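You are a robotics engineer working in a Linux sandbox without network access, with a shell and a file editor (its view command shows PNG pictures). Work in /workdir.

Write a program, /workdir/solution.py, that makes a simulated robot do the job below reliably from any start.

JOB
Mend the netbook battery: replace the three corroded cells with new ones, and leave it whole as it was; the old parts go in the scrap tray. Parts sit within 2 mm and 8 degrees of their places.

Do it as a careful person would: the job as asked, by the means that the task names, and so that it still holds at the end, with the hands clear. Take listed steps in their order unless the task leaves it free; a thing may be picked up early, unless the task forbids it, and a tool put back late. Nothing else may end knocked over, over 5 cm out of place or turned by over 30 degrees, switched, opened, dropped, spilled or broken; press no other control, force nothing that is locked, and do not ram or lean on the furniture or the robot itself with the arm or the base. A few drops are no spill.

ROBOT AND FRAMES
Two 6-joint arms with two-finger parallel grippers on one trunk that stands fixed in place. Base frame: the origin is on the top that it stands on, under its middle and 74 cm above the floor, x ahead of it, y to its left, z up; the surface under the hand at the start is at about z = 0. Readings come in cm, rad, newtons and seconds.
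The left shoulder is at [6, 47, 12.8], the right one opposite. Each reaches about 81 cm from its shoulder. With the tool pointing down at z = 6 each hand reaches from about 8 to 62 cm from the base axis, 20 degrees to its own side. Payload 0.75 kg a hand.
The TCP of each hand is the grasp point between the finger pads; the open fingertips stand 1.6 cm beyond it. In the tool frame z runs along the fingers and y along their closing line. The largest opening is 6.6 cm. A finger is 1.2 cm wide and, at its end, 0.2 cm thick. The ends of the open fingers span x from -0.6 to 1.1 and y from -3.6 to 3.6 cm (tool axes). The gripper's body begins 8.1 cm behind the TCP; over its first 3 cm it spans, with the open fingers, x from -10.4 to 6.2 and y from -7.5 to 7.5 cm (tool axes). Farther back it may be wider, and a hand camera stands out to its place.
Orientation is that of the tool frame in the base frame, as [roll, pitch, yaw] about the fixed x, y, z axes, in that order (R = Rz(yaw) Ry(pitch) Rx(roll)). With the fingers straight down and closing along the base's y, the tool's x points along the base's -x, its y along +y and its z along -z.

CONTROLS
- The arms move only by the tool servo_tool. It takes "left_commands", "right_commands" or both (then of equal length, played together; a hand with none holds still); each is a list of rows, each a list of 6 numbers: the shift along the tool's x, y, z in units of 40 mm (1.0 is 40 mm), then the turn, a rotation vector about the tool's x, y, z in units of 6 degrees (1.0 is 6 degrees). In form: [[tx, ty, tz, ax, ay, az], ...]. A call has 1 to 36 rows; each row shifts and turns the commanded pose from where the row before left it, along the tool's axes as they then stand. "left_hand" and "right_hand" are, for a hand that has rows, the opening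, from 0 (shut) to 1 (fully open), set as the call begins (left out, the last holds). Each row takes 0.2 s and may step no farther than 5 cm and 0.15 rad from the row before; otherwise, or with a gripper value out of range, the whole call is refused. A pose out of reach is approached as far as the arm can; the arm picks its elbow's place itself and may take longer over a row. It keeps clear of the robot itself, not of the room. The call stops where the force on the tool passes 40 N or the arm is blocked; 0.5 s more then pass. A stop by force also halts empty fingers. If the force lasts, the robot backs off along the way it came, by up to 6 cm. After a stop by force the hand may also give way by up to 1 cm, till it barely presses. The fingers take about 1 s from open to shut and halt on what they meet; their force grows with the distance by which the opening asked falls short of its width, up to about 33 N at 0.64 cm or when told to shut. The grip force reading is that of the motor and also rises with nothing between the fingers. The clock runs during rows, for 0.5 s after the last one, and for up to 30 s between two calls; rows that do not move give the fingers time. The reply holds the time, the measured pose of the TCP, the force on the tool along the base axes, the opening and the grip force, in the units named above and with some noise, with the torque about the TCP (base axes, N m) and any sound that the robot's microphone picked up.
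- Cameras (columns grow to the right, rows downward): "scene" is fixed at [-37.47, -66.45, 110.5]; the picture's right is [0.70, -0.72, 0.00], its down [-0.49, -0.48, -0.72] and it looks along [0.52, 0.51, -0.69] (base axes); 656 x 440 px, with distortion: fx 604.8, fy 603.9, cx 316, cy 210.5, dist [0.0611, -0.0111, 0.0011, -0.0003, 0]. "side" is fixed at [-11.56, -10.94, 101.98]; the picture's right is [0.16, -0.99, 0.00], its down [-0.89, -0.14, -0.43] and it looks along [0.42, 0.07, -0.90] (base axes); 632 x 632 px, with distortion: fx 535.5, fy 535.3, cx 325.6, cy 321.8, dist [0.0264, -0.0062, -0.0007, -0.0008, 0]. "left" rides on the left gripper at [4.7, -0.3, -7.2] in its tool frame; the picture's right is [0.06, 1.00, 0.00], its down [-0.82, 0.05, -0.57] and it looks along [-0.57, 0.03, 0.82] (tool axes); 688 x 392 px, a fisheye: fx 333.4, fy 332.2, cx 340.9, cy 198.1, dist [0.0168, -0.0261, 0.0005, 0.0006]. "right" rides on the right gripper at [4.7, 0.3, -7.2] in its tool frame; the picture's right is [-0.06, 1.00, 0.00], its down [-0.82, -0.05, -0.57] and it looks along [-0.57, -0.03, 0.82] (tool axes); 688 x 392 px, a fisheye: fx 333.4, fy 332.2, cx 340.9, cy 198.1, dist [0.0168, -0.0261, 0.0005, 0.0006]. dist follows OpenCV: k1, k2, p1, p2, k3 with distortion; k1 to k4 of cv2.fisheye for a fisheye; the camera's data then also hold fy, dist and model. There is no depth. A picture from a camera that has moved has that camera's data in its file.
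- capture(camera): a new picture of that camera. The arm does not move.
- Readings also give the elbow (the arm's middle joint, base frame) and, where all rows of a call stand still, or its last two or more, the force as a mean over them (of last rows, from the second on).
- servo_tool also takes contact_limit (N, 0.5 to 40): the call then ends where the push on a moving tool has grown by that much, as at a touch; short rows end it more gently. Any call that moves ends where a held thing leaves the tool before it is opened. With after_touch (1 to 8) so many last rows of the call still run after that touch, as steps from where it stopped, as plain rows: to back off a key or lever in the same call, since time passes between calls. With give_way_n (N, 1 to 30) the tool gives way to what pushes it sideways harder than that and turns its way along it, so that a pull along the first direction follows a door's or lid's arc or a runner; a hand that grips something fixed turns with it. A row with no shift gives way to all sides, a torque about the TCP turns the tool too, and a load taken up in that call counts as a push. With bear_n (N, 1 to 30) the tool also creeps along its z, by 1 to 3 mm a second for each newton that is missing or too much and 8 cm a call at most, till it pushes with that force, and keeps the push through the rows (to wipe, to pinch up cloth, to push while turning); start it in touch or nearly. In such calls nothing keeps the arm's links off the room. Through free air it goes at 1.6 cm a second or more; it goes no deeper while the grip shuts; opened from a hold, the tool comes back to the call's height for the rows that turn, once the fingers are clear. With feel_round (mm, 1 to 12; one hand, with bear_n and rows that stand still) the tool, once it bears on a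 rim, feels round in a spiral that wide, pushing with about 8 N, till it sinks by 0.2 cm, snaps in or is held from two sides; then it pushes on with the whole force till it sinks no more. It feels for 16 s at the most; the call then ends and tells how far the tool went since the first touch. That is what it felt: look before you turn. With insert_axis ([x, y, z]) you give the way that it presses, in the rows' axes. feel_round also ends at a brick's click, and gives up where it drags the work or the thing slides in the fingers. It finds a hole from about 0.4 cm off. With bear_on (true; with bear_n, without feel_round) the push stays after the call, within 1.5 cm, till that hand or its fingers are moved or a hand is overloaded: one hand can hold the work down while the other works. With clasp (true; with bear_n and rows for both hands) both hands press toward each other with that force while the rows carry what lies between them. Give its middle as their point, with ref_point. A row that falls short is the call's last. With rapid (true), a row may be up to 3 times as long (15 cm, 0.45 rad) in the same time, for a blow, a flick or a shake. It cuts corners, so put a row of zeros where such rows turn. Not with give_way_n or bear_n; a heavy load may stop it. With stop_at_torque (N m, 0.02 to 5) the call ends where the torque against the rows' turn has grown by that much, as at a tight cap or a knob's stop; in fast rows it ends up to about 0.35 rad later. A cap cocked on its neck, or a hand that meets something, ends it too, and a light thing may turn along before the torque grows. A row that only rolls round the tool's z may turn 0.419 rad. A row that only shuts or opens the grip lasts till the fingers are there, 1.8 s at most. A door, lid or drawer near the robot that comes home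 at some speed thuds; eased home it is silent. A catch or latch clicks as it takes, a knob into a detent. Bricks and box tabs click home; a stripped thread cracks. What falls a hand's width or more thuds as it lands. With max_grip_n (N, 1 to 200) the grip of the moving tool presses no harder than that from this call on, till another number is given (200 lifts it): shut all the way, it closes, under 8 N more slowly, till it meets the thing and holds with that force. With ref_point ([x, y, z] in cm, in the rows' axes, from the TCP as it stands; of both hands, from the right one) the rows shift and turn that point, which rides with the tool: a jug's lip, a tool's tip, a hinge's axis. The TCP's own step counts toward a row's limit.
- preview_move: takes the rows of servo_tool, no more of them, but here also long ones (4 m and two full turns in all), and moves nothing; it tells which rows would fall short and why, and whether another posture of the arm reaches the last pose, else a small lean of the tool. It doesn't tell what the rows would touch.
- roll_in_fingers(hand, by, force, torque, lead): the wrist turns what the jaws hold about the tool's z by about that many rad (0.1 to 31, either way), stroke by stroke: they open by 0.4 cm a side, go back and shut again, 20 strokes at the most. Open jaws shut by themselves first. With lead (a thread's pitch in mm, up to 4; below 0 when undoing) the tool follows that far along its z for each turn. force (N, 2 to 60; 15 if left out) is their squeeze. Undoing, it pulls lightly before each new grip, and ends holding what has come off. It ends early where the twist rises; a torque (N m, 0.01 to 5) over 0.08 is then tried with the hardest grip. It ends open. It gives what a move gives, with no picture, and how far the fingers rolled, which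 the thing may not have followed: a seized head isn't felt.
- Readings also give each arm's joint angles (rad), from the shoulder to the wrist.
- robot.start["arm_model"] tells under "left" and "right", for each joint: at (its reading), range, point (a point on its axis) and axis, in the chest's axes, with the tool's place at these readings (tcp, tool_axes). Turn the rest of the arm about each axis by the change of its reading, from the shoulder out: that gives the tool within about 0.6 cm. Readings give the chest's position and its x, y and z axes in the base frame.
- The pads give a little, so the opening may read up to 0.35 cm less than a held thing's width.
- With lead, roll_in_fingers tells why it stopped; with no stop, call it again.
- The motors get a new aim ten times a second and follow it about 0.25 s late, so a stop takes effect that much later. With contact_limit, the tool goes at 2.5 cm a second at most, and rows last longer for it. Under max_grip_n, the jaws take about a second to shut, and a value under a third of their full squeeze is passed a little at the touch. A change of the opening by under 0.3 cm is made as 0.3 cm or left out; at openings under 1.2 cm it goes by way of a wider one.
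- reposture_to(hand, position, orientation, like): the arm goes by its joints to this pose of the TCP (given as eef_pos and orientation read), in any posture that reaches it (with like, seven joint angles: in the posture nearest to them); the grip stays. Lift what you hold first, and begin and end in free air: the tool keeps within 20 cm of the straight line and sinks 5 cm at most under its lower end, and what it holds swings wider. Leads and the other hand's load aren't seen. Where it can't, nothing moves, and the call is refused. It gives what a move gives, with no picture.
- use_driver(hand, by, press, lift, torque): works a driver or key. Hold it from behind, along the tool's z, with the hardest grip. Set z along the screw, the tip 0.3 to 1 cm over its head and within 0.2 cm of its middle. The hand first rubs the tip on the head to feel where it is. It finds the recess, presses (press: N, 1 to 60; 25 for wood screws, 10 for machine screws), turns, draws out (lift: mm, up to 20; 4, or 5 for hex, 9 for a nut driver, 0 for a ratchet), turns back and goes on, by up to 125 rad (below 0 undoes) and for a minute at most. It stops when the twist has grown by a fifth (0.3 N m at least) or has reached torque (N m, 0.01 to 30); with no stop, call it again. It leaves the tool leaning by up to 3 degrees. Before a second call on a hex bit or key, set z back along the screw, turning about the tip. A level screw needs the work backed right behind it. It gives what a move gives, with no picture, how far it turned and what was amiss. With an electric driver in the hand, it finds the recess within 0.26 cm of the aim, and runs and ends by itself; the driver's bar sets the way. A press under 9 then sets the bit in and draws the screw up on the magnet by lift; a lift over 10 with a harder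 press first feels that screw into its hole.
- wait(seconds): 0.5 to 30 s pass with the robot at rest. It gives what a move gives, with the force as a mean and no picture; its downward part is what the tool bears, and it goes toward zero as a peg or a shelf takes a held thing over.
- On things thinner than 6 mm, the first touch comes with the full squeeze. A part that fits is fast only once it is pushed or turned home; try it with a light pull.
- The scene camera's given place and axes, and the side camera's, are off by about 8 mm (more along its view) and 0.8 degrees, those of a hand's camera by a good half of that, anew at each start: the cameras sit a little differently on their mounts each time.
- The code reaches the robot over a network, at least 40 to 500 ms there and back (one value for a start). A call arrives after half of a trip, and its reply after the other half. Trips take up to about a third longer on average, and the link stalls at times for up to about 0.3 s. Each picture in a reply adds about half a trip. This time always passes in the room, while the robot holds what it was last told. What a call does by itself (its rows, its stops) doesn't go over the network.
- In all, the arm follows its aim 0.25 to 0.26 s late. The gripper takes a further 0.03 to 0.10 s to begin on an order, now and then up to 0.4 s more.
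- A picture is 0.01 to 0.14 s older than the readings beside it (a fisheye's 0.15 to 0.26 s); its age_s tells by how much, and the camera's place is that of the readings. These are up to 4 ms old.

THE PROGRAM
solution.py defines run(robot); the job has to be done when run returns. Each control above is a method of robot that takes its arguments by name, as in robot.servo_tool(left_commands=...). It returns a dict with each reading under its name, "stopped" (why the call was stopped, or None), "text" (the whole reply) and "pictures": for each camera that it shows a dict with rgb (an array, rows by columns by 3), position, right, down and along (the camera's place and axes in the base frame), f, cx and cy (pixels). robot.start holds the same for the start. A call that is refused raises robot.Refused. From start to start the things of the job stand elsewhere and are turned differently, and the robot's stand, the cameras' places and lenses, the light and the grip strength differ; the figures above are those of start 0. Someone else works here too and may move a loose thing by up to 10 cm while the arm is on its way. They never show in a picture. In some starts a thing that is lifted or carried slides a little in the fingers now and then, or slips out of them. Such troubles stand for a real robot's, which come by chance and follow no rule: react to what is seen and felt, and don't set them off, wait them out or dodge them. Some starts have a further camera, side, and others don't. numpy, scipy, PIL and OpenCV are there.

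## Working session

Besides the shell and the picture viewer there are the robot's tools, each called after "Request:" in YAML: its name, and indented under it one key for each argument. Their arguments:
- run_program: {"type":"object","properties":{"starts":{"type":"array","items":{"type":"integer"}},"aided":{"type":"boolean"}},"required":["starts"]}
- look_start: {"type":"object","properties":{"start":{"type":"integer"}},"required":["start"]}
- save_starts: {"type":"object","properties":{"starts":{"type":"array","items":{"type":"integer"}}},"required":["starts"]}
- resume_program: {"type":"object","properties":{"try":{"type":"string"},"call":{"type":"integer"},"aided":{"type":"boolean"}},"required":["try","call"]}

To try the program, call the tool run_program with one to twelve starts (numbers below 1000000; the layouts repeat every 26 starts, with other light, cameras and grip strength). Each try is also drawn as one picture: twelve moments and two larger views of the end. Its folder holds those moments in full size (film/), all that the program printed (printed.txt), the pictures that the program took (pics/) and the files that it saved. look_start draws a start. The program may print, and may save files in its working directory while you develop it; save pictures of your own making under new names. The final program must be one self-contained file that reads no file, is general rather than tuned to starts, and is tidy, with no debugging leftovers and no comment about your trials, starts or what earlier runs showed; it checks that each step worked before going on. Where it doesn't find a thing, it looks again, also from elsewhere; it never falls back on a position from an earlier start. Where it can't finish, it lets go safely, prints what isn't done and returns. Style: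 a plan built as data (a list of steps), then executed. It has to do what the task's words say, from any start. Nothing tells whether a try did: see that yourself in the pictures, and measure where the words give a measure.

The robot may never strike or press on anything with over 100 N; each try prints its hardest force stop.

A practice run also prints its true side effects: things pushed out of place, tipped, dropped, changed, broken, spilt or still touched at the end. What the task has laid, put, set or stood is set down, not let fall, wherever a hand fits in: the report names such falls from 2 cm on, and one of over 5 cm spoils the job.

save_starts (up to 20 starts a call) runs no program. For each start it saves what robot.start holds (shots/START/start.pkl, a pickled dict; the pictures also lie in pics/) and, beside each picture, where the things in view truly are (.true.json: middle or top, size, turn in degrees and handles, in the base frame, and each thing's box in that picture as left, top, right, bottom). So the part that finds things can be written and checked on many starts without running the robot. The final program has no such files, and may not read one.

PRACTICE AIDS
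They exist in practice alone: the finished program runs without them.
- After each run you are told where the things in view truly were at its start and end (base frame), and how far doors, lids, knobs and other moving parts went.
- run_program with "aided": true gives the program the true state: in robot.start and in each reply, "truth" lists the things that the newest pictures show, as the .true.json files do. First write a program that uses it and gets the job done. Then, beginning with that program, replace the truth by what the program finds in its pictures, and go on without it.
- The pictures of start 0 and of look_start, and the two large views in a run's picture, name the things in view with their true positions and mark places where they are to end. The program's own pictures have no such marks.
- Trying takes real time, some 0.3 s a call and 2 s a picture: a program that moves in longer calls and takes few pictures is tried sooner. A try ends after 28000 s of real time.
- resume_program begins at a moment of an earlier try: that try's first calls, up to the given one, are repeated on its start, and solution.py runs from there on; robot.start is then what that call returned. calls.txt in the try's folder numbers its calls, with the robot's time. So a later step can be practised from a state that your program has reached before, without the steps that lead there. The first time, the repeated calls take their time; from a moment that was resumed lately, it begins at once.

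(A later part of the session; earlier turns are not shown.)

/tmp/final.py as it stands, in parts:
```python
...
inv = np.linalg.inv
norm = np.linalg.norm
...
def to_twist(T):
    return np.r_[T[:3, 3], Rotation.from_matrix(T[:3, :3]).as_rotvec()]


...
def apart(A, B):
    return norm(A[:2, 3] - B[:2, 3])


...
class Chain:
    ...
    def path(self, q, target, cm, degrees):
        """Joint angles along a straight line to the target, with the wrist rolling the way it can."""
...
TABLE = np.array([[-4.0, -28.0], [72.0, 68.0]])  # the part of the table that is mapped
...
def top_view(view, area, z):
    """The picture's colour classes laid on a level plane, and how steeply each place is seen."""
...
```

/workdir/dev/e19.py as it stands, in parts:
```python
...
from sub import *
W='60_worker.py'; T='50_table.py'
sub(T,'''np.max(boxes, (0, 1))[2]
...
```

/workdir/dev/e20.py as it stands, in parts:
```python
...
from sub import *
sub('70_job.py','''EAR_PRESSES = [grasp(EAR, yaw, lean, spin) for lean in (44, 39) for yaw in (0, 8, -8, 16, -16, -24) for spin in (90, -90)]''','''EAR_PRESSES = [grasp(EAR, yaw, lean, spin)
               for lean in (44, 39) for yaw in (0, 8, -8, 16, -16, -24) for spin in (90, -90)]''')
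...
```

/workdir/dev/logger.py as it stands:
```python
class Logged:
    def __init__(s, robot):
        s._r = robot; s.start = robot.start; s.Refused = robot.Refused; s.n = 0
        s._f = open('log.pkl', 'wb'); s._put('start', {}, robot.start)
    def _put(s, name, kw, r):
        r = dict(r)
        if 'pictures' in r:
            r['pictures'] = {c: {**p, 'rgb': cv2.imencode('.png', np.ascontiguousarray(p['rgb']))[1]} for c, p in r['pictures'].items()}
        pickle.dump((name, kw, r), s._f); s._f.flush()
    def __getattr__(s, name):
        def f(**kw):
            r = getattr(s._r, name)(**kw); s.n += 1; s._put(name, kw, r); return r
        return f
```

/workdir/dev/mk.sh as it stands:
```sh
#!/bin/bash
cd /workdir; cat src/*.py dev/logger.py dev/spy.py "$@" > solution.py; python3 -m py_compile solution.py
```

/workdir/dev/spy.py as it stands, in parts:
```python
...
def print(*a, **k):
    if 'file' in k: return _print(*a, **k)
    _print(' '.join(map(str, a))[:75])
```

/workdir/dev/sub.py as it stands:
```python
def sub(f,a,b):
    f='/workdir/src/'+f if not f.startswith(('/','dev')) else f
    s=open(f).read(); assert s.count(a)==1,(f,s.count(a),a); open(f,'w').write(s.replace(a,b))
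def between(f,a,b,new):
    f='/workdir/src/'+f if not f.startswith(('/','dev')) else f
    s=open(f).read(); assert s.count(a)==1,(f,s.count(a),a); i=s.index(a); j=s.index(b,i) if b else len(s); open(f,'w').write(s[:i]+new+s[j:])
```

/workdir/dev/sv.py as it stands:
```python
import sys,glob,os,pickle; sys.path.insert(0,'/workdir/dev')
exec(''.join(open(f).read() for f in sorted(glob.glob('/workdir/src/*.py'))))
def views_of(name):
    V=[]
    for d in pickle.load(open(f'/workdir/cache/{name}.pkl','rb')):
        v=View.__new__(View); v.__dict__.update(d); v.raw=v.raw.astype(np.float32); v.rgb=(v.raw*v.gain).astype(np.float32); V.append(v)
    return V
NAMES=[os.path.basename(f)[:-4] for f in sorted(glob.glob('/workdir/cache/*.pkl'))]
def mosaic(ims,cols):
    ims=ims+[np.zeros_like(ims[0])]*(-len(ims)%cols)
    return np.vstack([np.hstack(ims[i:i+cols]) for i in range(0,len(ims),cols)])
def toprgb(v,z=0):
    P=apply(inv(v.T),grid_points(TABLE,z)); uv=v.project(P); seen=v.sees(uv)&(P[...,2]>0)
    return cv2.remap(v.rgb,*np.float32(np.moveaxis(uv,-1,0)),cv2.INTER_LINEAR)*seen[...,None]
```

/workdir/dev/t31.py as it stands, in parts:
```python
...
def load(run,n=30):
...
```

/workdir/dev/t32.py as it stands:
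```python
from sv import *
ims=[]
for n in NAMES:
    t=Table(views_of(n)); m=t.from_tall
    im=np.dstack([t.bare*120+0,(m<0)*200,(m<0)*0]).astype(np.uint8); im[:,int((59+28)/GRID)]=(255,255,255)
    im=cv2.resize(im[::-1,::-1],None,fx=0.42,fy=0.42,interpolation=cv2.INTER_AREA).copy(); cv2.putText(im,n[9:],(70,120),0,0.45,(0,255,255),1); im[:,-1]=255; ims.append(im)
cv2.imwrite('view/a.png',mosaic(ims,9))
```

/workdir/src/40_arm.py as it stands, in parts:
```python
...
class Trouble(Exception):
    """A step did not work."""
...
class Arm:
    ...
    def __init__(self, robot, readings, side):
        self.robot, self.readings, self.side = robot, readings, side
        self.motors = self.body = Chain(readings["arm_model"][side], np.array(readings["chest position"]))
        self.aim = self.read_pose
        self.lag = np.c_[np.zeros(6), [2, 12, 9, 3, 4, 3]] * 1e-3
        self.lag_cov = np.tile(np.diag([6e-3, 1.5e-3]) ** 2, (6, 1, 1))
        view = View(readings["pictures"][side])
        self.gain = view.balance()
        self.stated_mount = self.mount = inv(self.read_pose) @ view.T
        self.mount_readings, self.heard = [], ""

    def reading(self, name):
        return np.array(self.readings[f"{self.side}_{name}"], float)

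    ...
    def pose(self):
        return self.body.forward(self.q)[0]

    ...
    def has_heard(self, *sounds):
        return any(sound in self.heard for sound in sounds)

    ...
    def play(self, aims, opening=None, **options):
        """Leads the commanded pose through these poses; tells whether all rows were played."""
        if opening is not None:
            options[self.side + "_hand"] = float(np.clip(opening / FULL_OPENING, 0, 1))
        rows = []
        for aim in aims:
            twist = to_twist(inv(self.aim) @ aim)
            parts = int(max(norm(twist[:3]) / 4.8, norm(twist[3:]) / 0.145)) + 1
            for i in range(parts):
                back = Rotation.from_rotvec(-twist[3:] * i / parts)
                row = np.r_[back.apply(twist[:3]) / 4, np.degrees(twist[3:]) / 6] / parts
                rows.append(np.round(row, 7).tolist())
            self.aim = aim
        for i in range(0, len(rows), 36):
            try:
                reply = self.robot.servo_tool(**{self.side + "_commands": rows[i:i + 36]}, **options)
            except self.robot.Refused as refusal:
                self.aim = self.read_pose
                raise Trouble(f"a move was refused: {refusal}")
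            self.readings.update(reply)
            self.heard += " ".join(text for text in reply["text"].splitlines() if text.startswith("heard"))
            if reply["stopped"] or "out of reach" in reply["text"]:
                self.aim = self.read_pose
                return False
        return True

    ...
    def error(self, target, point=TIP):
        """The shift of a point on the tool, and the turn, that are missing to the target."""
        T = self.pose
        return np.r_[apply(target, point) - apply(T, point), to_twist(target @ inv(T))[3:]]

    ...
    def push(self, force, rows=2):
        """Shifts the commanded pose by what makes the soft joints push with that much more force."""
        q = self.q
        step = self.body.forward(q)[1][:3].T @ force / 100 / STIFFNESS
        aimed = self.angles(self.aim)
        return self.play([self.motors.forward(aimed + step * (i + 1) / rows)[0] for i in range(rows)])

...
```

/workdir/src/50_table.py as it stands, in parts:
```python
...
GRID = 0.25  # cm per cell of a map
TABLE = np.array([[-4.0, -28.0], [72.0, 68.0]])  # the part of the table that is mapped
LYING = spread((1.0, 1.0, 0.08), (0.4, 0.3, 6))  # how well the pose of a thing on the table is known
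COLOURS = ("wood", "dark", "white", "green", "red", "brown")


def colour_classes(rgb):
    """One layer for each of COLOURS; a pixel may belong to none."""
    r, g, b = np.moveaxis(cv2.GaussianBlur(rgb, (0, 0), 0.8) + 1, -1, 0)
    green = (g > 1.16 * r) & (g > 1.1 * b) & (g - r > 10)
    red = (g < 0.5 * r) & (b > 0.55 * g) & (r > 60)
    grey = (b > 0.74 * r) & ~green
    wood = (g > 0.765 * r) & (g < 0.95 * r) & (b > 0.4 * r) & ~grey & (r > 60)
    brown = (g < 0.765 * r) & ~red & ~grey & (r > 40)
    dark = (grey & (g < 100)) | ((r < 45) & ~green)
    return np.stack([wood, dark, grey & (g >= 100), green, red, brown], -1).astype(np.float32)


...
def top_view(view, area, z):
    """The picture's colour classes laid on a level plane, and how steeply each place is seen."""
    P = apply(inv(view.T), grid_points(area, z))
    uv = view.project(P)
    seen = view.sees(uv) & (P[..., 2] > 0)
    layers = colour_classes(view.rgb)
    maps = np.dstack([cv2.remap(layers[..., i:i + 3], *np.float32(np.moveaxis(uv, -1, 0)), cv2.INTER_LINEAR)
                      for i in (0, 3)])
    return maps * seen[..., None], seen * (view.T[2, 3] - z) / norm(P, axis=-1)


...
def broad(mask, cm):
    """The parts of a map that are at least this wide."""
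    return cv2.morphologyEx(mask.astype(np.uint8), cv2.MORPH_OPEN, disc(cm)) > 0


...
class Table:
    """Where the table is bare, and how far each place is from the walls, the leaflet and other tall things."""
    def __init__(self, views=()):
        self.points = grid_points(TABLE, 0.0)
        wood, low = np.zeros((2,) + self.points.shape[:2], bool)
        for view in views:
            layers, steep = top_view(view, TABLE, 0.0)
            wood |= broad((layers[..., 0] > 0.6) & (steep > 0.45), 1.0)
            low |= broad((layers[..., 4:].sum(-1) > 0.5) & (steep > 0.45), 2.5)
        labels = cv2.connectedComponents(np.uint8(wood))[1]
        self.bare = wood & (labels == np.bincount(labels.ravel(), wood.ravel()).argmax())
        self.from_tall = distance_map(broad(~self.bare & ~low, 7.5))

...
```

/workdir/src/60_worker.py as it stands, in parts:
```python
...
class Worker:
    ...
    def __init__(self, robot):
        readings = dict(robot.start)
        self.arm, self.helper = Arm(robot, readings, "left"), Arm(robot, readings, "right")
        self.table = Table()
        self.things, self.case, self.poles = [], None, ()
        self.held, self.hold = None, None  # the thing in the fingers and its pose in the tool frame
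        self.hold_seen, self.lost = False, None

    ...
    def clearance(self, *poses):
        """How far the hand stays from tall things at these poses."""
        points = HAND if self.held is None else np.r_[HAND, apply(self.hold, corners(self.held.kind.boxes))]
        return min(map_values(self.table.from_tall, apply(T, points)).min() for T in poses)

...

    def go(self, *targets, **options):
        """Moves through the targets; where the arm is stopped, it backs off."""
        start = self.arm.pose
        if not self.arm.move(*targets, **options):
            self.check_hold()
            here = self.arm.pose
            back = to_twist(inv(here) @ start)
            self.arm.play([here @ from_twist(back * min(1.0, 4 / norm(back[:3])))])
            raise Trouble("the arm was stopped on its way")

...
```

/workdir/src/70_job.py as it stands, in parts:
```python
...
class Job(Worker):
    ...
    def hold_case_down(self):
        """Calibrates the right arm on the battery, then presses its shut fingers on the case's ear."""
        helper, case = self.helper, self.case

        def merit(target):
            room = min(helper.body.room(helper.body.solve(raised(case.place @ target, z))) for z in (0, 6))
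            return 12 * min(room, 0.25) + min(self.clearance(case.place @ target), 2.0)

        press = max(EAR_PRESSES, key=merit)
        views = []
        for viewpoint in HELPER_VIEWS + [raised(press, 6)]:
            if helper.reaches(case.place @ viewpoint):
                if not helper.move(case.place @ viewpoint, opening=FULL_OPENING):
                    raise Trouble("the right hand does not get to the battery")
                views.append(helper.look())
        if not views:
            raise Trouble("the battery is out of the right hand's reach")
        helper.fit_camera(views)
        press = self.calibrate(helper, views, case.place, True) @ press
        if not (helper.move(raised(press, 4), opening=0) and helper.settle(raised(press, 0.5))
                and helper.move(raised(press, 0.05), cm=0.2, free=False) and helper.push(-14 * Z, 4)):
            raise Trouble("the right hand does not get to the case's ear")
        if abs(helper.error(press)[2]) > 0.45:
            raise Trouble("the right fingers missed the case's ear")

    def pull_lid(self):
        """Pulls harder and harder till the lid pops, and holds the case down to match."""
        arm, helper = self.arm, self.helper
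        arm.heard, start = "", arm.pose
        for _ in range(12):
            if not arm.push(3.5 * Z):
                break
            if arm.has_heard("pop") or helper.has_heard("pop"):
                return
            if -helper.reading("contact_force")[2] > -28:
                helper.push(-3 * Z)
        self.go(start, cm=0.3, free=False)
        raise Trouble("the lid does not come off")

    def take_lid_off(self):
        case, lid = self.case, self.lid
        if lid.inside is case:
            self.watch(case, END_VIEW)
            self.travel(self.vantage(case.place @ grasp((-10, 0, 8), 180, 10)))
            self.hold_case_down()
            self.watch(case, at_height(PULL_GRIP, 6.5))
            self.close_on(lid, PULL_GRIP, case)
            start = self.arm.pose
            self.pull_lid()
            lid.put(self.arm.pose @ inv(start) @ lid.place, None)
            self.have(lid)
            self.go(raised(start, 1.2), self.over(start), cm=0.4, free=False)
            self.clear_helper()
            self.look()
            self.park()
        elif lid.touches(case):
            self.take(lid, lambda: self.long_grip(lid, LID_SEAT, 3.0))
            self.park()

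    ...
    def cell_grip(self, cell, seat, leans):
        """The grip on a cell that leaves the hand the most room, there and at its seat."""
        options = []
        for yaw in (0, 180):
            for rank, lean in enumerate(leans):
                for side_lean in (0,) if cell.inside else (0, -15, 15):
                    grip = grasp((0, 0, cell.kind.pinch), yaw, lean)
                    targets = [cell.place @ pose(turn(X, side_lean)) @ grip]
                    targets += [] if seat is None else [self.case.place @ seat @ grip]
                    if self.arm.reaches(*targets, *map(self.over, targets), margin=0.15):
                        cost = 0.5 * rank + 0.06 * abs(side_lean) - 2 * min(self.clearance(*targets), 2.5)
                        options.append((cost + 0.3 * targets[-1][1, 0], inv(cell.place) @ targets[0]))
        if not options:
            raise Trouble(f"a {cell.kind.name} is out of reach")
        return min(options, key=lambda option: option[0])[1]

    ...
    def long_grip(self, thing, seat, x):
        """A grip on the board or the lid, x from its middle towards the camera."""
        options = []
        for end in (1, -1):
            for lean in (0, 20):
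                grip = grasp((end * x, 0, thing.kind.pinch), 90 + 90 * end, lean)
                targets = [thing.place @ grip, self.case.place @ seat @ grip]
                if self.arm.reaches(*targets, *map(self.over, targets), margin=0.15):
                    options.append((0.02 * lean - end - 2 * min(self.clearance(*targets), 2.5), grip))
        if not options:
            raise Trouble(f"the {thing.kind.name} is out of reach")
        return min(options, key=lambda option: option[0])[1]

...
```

```bash
cd /workdir; for d in runs/03[0-3]_*; do awk -v n=${d#runs/} '/STEP take the lid/{k++} k==1&&/push r/{gsub(/[][]/," ");r=$9" "$10" "$11; z=$8; if(!z0)z0=$8} k==1&&/push l 3.5/{gsub(/[][]/," ");c++; prev=cur; cur=$11; lz=$8; if(!l0)l0=$8; if(/pop/){pop=1;exit}} END{print n,"pulls",c,"pop",pop,"last pull reading",prev,"rise",lz-l0,"helper",r,"z",z0,z}' $d/notes.txt; done
```

```text
030_start105 pulls 8 pop 1 last pull reading -17.6 rise 0.22 helper 3.8 7.1 33.3 z 1.14 1.14
030_start110 pulls 5 pop 1 last pull reading -9.3 rise 0.12 helper -2.9 0. 28.4 z 0.81 0.81
030_start116 pulls 6 pop 1 last pull reading -11.4 rise 0.15 helper 2.6 4.6 29.3 z 1.07 1.1
030_start119 pulls 6 pop 1 last pull reading -12.8 rise 0.26 helper 5.3 7.3 31.2 z 1.01 0.95
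031_start106 pulls 5 pop 1 last pull reading -8.6 rise 0.09 helper 3.5 3.4 29.4 z 0.95 0.94
031_start109 pulls 7 pop 1 last pull reading -17.5 rise 0.4 helper -0.5 0.1 29.6 z 1.03 1.04
031_start113 pulls 5 pop  last pull reading -10.2 rise 0.09 helper -3.8 -2.2 31.2 z 1.08 1.07
031_start121 pulls 5 pop  last pull reading -14.5 rise 0.23 helper -2.4 -1.9 29.8 z 1.04 1.03
031_start123 pulls 5 pop 1 last pull reading -7.1 rise 0.04 helper 4.1 11.6 29.7 z 1.04 1.03
032_start130 pulls 6 pop 1 last pull reading -9.6 rise 0.13 helper 2.9 6.3 28.3 z 0.91 0.9
032_start131 pulls 6 pop 1 last pull reading -4.4 rise 0.05 helper 0.3 2.3 27.5 z 1.14 1.14
032_start132 pulls 7 pop 1 last pull reading -17.4 rise 0.57 helper 6.3 11.1 30.9 z 0.96 0.96
032_start134 pulls 4 pop 1 last pull reading -7.1 rise 0.1 helper 0.3 -1.7 26.2 z 0.94 0.92
032_start135 pulls 8 pop 1 last pull reading -18.4 rise 0.49 helper 1. 1.4 29.6 z 0.92 0.91
032_start136 pulls 5 pop 1 last pull reading -10.3 rise 0.14 helper -0.1 2.2 28.2 z 0.84 0.82
032_start137 pulls 6 pop 1 last pull reading -13.9 rise 0.18 helper -0.6 0.3 28.7 z 0.99 0.96
032_start138 pulls 6 pop 1 last pull reading -10.6 rise 0.12 helper 5.1 8.5 32.4 z 1.07 1.03
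033_start139 pulls 5 pop 1 last pull reading -11.1 rise 0.21 helper 3.8 5.9 31. z 1.08 1.05
033_start140 pulls 5 pop 1 last pull reading -10.4 rise 0.14 helper 7.9 11.3 32.6 z 1.06 1.
033_start141 pulls 7 pop 1 last pull reading -16.3 rise 0.4 helper -2.5 -1.2 28.3 z 1.06 1.06
033_start142 pulls 6 pop 1 last pull reading -14.1 rise 0.2 helper -3.2 -2.8 28.6 z 1.1 1.12
033_start143 pulls 6 pop 1 last pull reading -7.5 rise 0.14 helper -1.1 -1. 27.3 z 0.98 0.96
033_start144 pulls 6 pop 1 last pull reading -12.2 rise 0.21 helper -1.4 -3.4 27.7 z 1.14 1.11
033_start145 pulls 6 pop 1 last pull reading -14.9 rise 0.31 helper 2.7 2.6 30.5 z 0.97 0.95
033_start146 pulls 5 pop 1 last pull reading -9. rise 0.14 helper -2.9 -0.6 32.2 z 0.98 0.94
033_start147 pulls 5 pop  last pull reading -12.4 rise 0.19 helper 3.4 7.6 29.3 z 0.98 0.98
033_start148 pulls  pop  last pull reading  rise 0 helper -4.3 -7.4 20.8 z 1.3 1.3
033_start149 pulls 6 pop 1 last pull reading -8.9 rise 0.13 helper -3. -5. 31.3 z 1.16 1.
033_start150 pulls 7 pop 1 last pull reading -19.5 rise 0.53 helper 3.9 5. 27.6 z 0.87 0.82
```

```bash
cd /workdir; cat > /tmp/a.py <<'E'
import sys; sys.path.insert(0,'/workdir/dev')
import pickle, numpy as np
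f=open('/workdir/runs/033_start142/log.pkl','rb'); L=[pickle.load(f) for _ in range(62)]
for c in range(53,62):
    n,kw,r=L[c]; print(c,n,[k for k in kw],r['left_eef_pos'],r['right_eef_pos'],r['left_contact_force'],r['right_contact_force'],r['left_opening'])
print(L[55][2]['text'][:900])
for c in (57,58,59,60,61):
    kw=L[c][1]
    for k in kw:
        if 'commands' in k: print(c,k,np.sum(kw[k],0)[:3]*4)
E
python3 /tmp/a.py
```

```text
53 servo_tool ['left_commands'] [30.64, 8.83, 3.07] [30.32, 5.06, 1.57] [-2.8, 4.9, -7.1] [-3.2, -4.0, 30.2] 3.5
54 servo_tool ['left_commands'] [30.64, 8.82, 3.07] [30.33, 5.04, 1.57] [-4.7, 8.1, -14.1] [-3.6, -4.3, 32.0] 3.5
55 servo_tool ['left_commands'] [30.75, 8.73, 3.24] [30.37, 5.06, 1.56] [-2.1, 1.6, 0.7] [2.7, 2.9, 1.3] 3.5
56 servo_tool ['left_commands'] [30.61, 8.83, 3.21] [30.36, 5.09, 1.6] [7.9, -9.7, -2.9] [2.2, 3.4, 1.0] 3.5
57 servo_tool ['left_commands', 'left_hand'] [30.58, 8.86, 3.2] [30.35, 5.09, 1.6] [6.4, -7.0, -2.2] [2.1, 3.0, -0.6] 3.89
58 servo_tool ['left_commands'] [30.34, 8.98, 7.44] [30.35, 5.08, 1.59] [2.4, -2.8, -6.7] [3.5, 2.8, -0.4] 3.89
59 servo_tool ['right_commands'] [30.36, 8.94, 7.59] [31.5, 6.65, 8.36] [0.8, -0.5, -6.5] [0.8, 2.3, -8.6] 3.89
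60 servo_tool ['right_commands'] [30.36, 8.92, 7.63] [31.94, 1.16, 18.6] [1.6, -2.2, -5.0] [8.4, 10.4, -2.7] 3.89
61 servo_tool ['right_commands'] [30.38, 8.9, 7.73] [26.86, -35.77, 24.01] [1.3, -2.2, -4.6] [6.5, 2.5, 4.3] 3.89
clock: 95.5
left_eef_pos: [30.75, 8.73, 3.24]
left_orientation: [3.119, -0.377, -1.496]
left_contact_force: [-2.1, 1.6, 0.7]
left_wrist_torque: [-0.21, -0.05, 0.07]
left_opening: 3.5
left_grip_force: 30.7
left_joint angles: [0.897, 0.323, 0.0, 1.873, 0.372, 0.675, 2.278]
left_elbow: [15.5, 35.11, 39.41]
right_eef_pos: [30.37, 5.06, 1.56]
right_orientation: [2.41, 0.052, -3.012]
right_contact_force: [2.7, 2.9, 1.3]
right_wrist_torque: [-0.08, 0.23, 0.34]
right_opening: 0.0
right_grip_force: 20.7
right_joint angles: [0.991, 0.607, 0.0, 1.592, 0.953, 0.522, 0.093]
right_elbow: [18.1, -28.6, 34.0]
left joints allow a turn about the tool's z of: [5.236, -0.698]
chest position: [-0.01, -0.0, 12.79]
chest axes: [[1.0, 0.0, 0.0], [0.0, 1.0, 0.0], [0.0, 0.0, 1.0]]
heard: pop
stops so far: 1, the hardest at 40 N
stopped in row 2 (right hand): the force on the tool passed its limit at 40 N (the rea
57 left_commands [0. 0. 0.]
58 left_commands [ 1.848736  -0.0239096 -4.3127136]
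59 right_commands [-2.1605484  7.00254   -4.7355676]
60 right_commands [ -0.8746224   3.5207448 -10.6022572]
61 right_commands [  5.1888112 -26.2059532 -22.1933268]
```

```bash
cd /workdir; cat > /tmp/a.py <<'E'
import pickle, numpy as np
f=open('/workdir/runs/033_start139/log.pkl','rb'); L=[pickle.load(f) for _ in range(254)]
for c in (234,236,237,240,241,246,247,252,253):
    n,kw,r=L[c]
    if 'right_eef_pos' in r: print(c,r['right_eef_pos'],r['right_contact_force'],bool(r['stopped']))
E
python3 /tmp/a.py; grep -l "STOP" runs/0[12]*/notes.txt | head -20
```

```text
234 [27.62, -33.63, 24.06] [0.0, -0.5, 0.8] False
236 [27.63, -33.63, 24.06] [-0.8, 0.2, -1.4] True
237 [27.62, -33.63, 24.06] [0.0, 0.4, -0.8] False
240 [27.62, -33.63, 24.06] [-0.1, 0.4, -0.6] True
241 [27.62, -33.63, 24.06] [0.6, 0.5, -0.9] False
246 [27.63, -33.63, 24.06] [-0.8, 0.6, 0.2] True
247 [27.62, -33.63, 24.06] [1.1, 0.5, -0.2] False
252 [27.63, -33.63, 24.06] [0.1, 0.0, 0.2] True
253 [27.63, -33.63, 24.06] [-0.9, 0.9, -0.4] False
runs/022_start0/notes.txt
runs/024_start0/notes.txt
runs/029_start133/notes.txt
```

```bash
cd /workdir; cp solution.py /tmp/dev_solution.py; cat > solution.py <<'E'
def run(robot):
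    show = lambda r: print(r["stopped"], r["left_contact_force"], r["right_contact_force"], r["right_eef_pos"])
    show(robot.servo_tool(left_commands=[[0] * 6] * 2))
    show(robot.servo_tool(left_commands=[[0, 0, 0.1, 0, 0, 0]] * 30))
    show(robot.servo_tool(left_commands=[[0] * 6] * 2))
    show(robot.servo_tool(right_commands=[[0, 0, -0.25, 0, 0, 0]] * 2 + [[0] * 6] * 2))
E
sed -n 44,50p runs/033_start142/calls.txt | cut -c1-120
```

```text
44 82.3 s servo_tool
45 84.1 s servo_tool
46 85.7 s servo_tool
47 86.7 s servo_tool
48 87.9 s servo_tool
49 88.9 s servo_tool
50 90.0 s servo_tool
```

Request:
resume_program:
  try: "033_start142"
  call: 46

```text
start 142: the program ran to its end; ended at 91 s after 4 calls; force stops 1, the hardest at 40 N; side effects: pack lid is still touched; picture: runs/034_start142/film.png
truly, at the start (base frame, cm): green cell middle [44.4, 34.6, 0.9], turned -117.0 degrees; green cell middle [43.5, 15.3, 0.9], turned 133.0 degrees; green cell middle [39.5, 49.8, 0.9], turned -175.0 degrees; battery lid middle [30.6, 18.0, 2.2], turned -90.0 degrees; scrap tray top [32.2, -8.3, 0.4], turned -115.0 degrees; scrap tray middle [32.2, -8.3, 1.2], turned -115.0 degrees; battery case middle [30.6, 18.0, 1.4], turned -90.0 degrees; cell rest middle [32.6, 41.5, 0.7], turned -90.0 degrees; battery leaflet middle [60.0, 11.1, 13.3], turned -95.0 degrees
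truly, at the end (base frame, cm): green cell middle [44.4, 34.6, 0.9], turned -117.0 degrees; green cell middle [43.5, 15.3, 0.9], turned 133.0 degrees; green cell middle [39.5, 49.8, 0.9], turned -175.0 degrees; battery lid middle [30.8, 17.7, 2.2], turned -90.0 degrees; scrap tray top [32.2, -8.3, 0.4], turned -115.0 degrees; battery case middle [30.8, 17.7, 1.4], turned -90.0 degrees; scrap tray middle [32.2, -8.3, 1.2], turned -115.0 degrees; battery leaflet middle [60.0, 11.1, 13.3], turned -95.0 degrees; cell rest middle [32.6, 41.5, 0.7], turned -90.0 degrees
None [0.3, -0.6, 4.9] [3.2, 5.5, 17.8] [30.29, 5.1, 1.55]
stopped in row 6 (left hand): the force on the tool passed its limit at 40 N (the readings are from after the stop); the commanded pose is now the measured one [-1.7, 2.2, -1.2] [-3.4, -2.9, 0.5] [30.54, 4.92, 1.53]
None [-1.6, 2.1, -0.7] [-2.1, -2.9, -0.6] [30.54, 4.93, 1.55]
None [-2.3, 1.8, -0.4] [6.2, 11.9, -8.0] [30.5, 3.8, 2.22]
```

```bash
cd /workdir; cat > /tmp/e.py <<'E'
import sys; sys.path.insert(0,'/workdir/dev')
from sub import *
sub('50_table.py','[72.0, 68.0]','[72.0, 72.0]')
sub('50_table.py','(b > 0.4 * r) & ~grey & (r > 60)','(b > 0.4 * r) & (b < 0.675 * r) & (r > 60)')
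sub('40_arm.py','''        self.mount_readings, self.heard = [], ""
''','''        self.mount_readings, self.heard, self.stops, self.other = [], "", [], None
''')
sub('40_arm.py','''            if reply["stopped"] or "out of reach" in reply["text"]:
''','''            if reply["stopped"]:
                self.other.aim = self.other.read_pose  # a stop lets both hands go slack
                self.stops.append(self.pose)
            if reply["stopped"] or "out of reach" in reply["text"]:
''')
sub('60_worker.py','''        self.table = Table()
''','''        self.arm.other, self.helper.other = self.helper, self.arm
        self.table = Table()
''')
sub('60_worker.py','''    def go(self, *targets, **options):
''','''    def awkwardness(self, *poses):
        """A cost for too little room at these poses, and for the stops that the arm has met near the first."""
        stops = sum(apart(stop, poses[0]) < 7 and norm(to_twist(inv(stop) @ poses[0])[3:]) < 0.2
                    for stop in self.arm.stops)
        return 3 * stops - 2 * min(self.clearance(*poses), 2.5)

    def go(self, *targets, **options):
''')
sub('70_job.py','0.06 * abs(side_lean) - 2 * min(self.clearance(*targets), 2.5)','0.06 * abs(side_lean) + self.awkwardness(*targets)')
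sub('70_job.py','0.02 * lean - end - 2 * min(self.clearance(*targets), 2.5)','0.02 * lean - end + self.awkwardness(*targets)')
sub('70_job.py','if abs(helper.error(press)[2]) > 0.45:','if not -0.8 < helper.error(press)[2] < 0.35:')
between('70_job.py','    def pull_lid(self):','    def take_lid_off(self):','''    def pull_lid(self):
        """Pulls harder and harder till the lid pops or comes away, and holds the case down to match."""
        arm, helper = self.arm, self.helper
        arm.heard = helper.heard = ""
        start, ear_z = arm.pose, helper.pose[2, 3]
        for _ in range(12):
            pulling = arm.push(3.5 * Z)
            if pulling and not arm.has_heard("pop") and helper.reading("contact_force")[2] < 24:
                pulling = helper.push(-3 * Z)
            came_away = arm.pose[2, 3] > start[2, 3] + 1.1 and abs(helper.pose[2, 3] - ear_z) < 0.3
            if arm.has_heard("pop") or helper.has_heard("pop") or came_away:
                return
            if not pulling:
                break
        self.go(start, cm=0.3, free=False)
        raise Trouble("the lid does not come off")

''')
E
python3 /tmp/e.py; cat dev/sub.py; grep -n -A22 "def pull_lid" src/70_job.py | tail -6; dev/mk.sh; awk 'length>120' src/*.py; sed -i 's/fx=0.42,fy=0.42/fx=0.33,fy=0.33/; s/(70,120)/(50,90)/; s/ims,9/ims,11/' dev/t32.py; python3 -c "import sys;sys.path.insert(0,'dev');exec(open('dev/t32.py').read())"
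```

```text
def sub(f,a,b):
    f='/workdir/src/'+f if not f.startswith(('/','dev')) else f
    s=open(f).read(); assert s.count(a)==1,(f,s.count(a),a); open(f,'w').write(s.replace(a,b))
def between(f,a,b,new):
    f='/workdir/src/'+f if not f.startswith(('/','dev')) else f
    s=open(f).read(); assert s.count(a)==1,(f,s.count(a),a); i=s.index(a); j=s.index(b,i) if b else len(s); open(f,'w').write(s[:i]+new+s[j:])
139-    def take_lid_off(self):
140-        case, lid = self.case, self.lid
141-        if lid.inside is case:
142-            self.watch(case, END_VIEW)
143-            self.travel(self.vantage(case.place @ grasp((-10, 0, 8), 180, 10)))
144-            self.hold_case_down()
```

View /workdir/view/a.png

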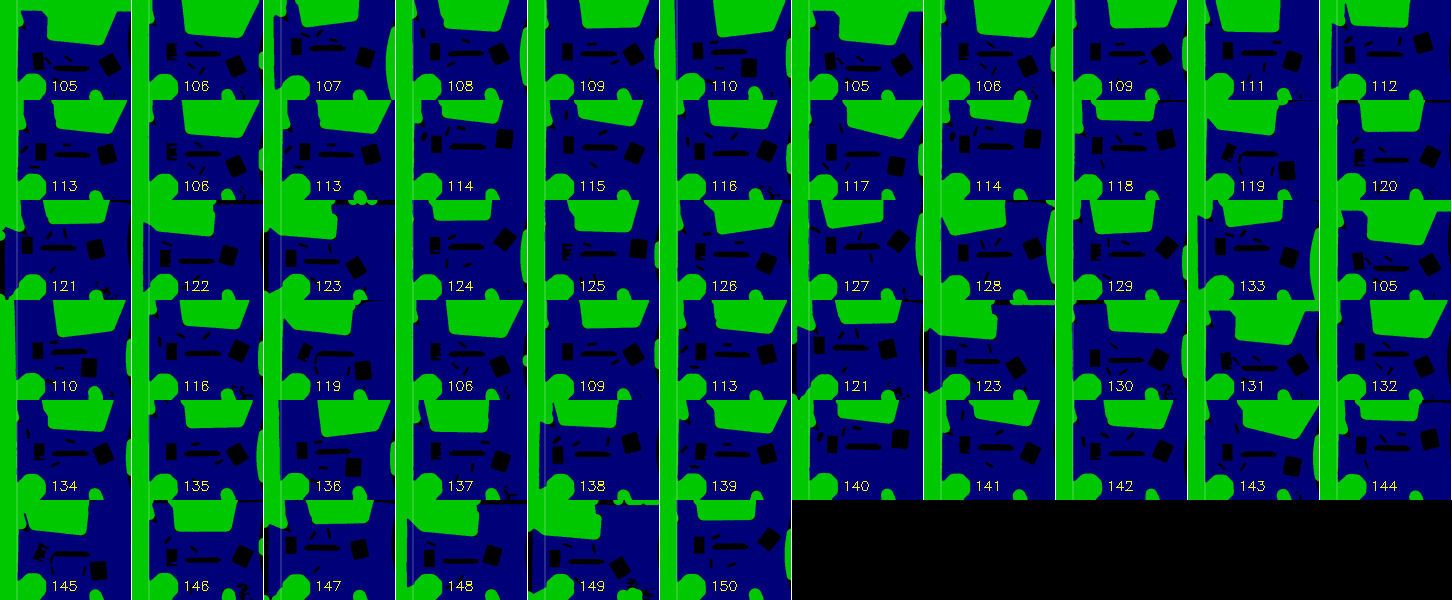

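```bash
cd /workdir; cat > dev/t34.py <<'E'
import sys; sys.path.insert(0,'dev')
from sv import *
ims=[]
for n in ('033_start149','033_start146','033_start139'):
    V=views_of(n); best=np.full(Table().bare.shape,1.0)
    for v in V:
        c=cv2.GaussianBlur(toprgb(v),(0,0),1.0); _,steep=top_view(v,TABLE,0.); ok=steep>0.45
        best=np.where(ok&(c[...,0]>60),np.minimum(best,c[...,2]/(c[...,0]+1)),best)
    im=np.zeros(best.shape+(3,),np.uint8)
    for lo,col in ((0,(60,30,0)),(0.62,(255,0,0)),(0.65,(0,200,0)),(0.675,(0,255,255)),(0.70,(0,140,255)),(0.74,(0,0,255)),(0.99,(0,0,0))): im[best>lo]=col
    ims.append(im[::-1,::-1])
cv2.imwrite('view/a.png',mosaic(ims,3))
E
python3 dev/t34.py
```

```text
(no output)
```

View /workdir/view/a.png

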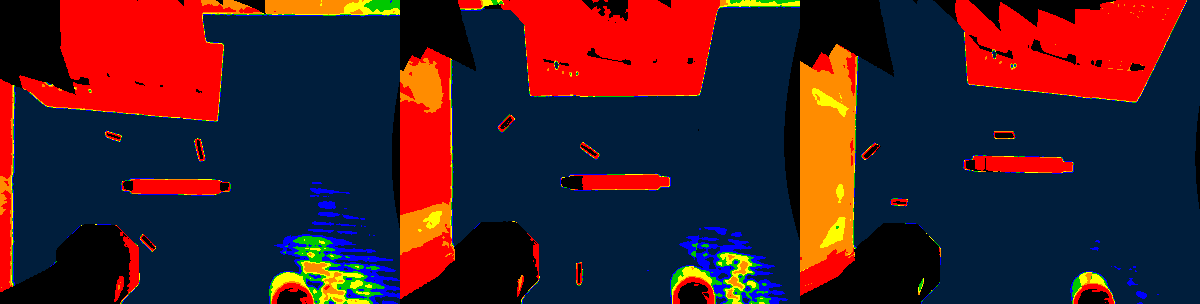

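```bash
cd /workdir; cat > /tmp/e.py <<'E'
import sys; sys.path.insert(0,'/workdir/dev')
from sub import *
sub('50_table.py','(b > 0.4 * r) & (b < 0.675 * r) & (r > 60)','(b > 0.4 * r) & ~grey & (r > 60)')
sub('50_table.py','"red", "brown")\n','"red", "brown", "pale")\nBESIDE_SHOULDER = 52.0  # from this y on, pale wood is taken for a wall rather than for glare\n')
sub('50_table.py','green, red, brown], -1)','green, red, brown, wood & (b > 0.67 * r)], -1).astype(np.float32)XX')
sub('50_table.py','.astype(np.float32)XX.astype(np.float32)','.astype(np.float32)')
sub('50_table.py','a pixel may belong to none.','a pixel may belong to none, and pale is a kind of wood.')
sub('50_table.py','layers[..., i:i + 3]','layers[..., i:i + 4]')
sub('50_table.py','for i in (0, 3)])','for i in (0, 4)])')
sub('50_table.py','''            wood |= broad((layers[..., 0] > 0.6) & (steep > 0.45), 1.0)
            low |= broad((layers[..., 4:].sum(-1) > 0.5)''','''            wall = layers[..., 6] * (self.points[..., 1] > BESIDE_SHOULDER)
            wood |= broad((layers[..., 0] - wall > 0.6) & (steep > 0.45), 1.0)
            low |= broad((layers[..., 4:6].sum(-1) > 0.5)''')
E
python3 /tmp/e.py; dev/mk.sh; awk 'length>120' src/*.py; grep -n "layers" src/*.py;  python3 -c "import sys;sys.path.insert(0,'dev');exec(open('dev/t32.py').read())"
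```

```text
src/50_table.py:32:    layers = colour_classes(view.rgb)
src/50_table.py:33:    maps = np.dstack([cv2.remap(layers[..., i:i + 4], *np.float32(np.moveaxis(uv, -1, 0)), cv2.INTER_LINEAR)
src/50_table.py:100:    layers, steep = top_view(view, area, kind.pattern_z)
src/50_table.py:102:    maps = [layers[..., [COLOURS.index(c) for c in colours]].sum(-1) * seen for colours, _, _ in kind.pattern]
src/50_table.py:103:    backdrop = broad(layers[..., 1:3].sum(-1) > 0.5, 9)
src/50_table.py:178:            layers, steep = top_view(view, TABLE, 0.0)
src/50_table.py:179:            wall = layers[..., 6] * (self.points[..., 1] > BESIDE_SHOULDER)
src/50_table.py:180:            wood |= broad((layers[..., 0] - wall > 0.6) & (steep > 0.45), 1.0)
src/50_table.py:181:            low |= broad((layers[..., 4:6].sum(-1) > 0.5) & (steep > 0.45), 2.5)
```

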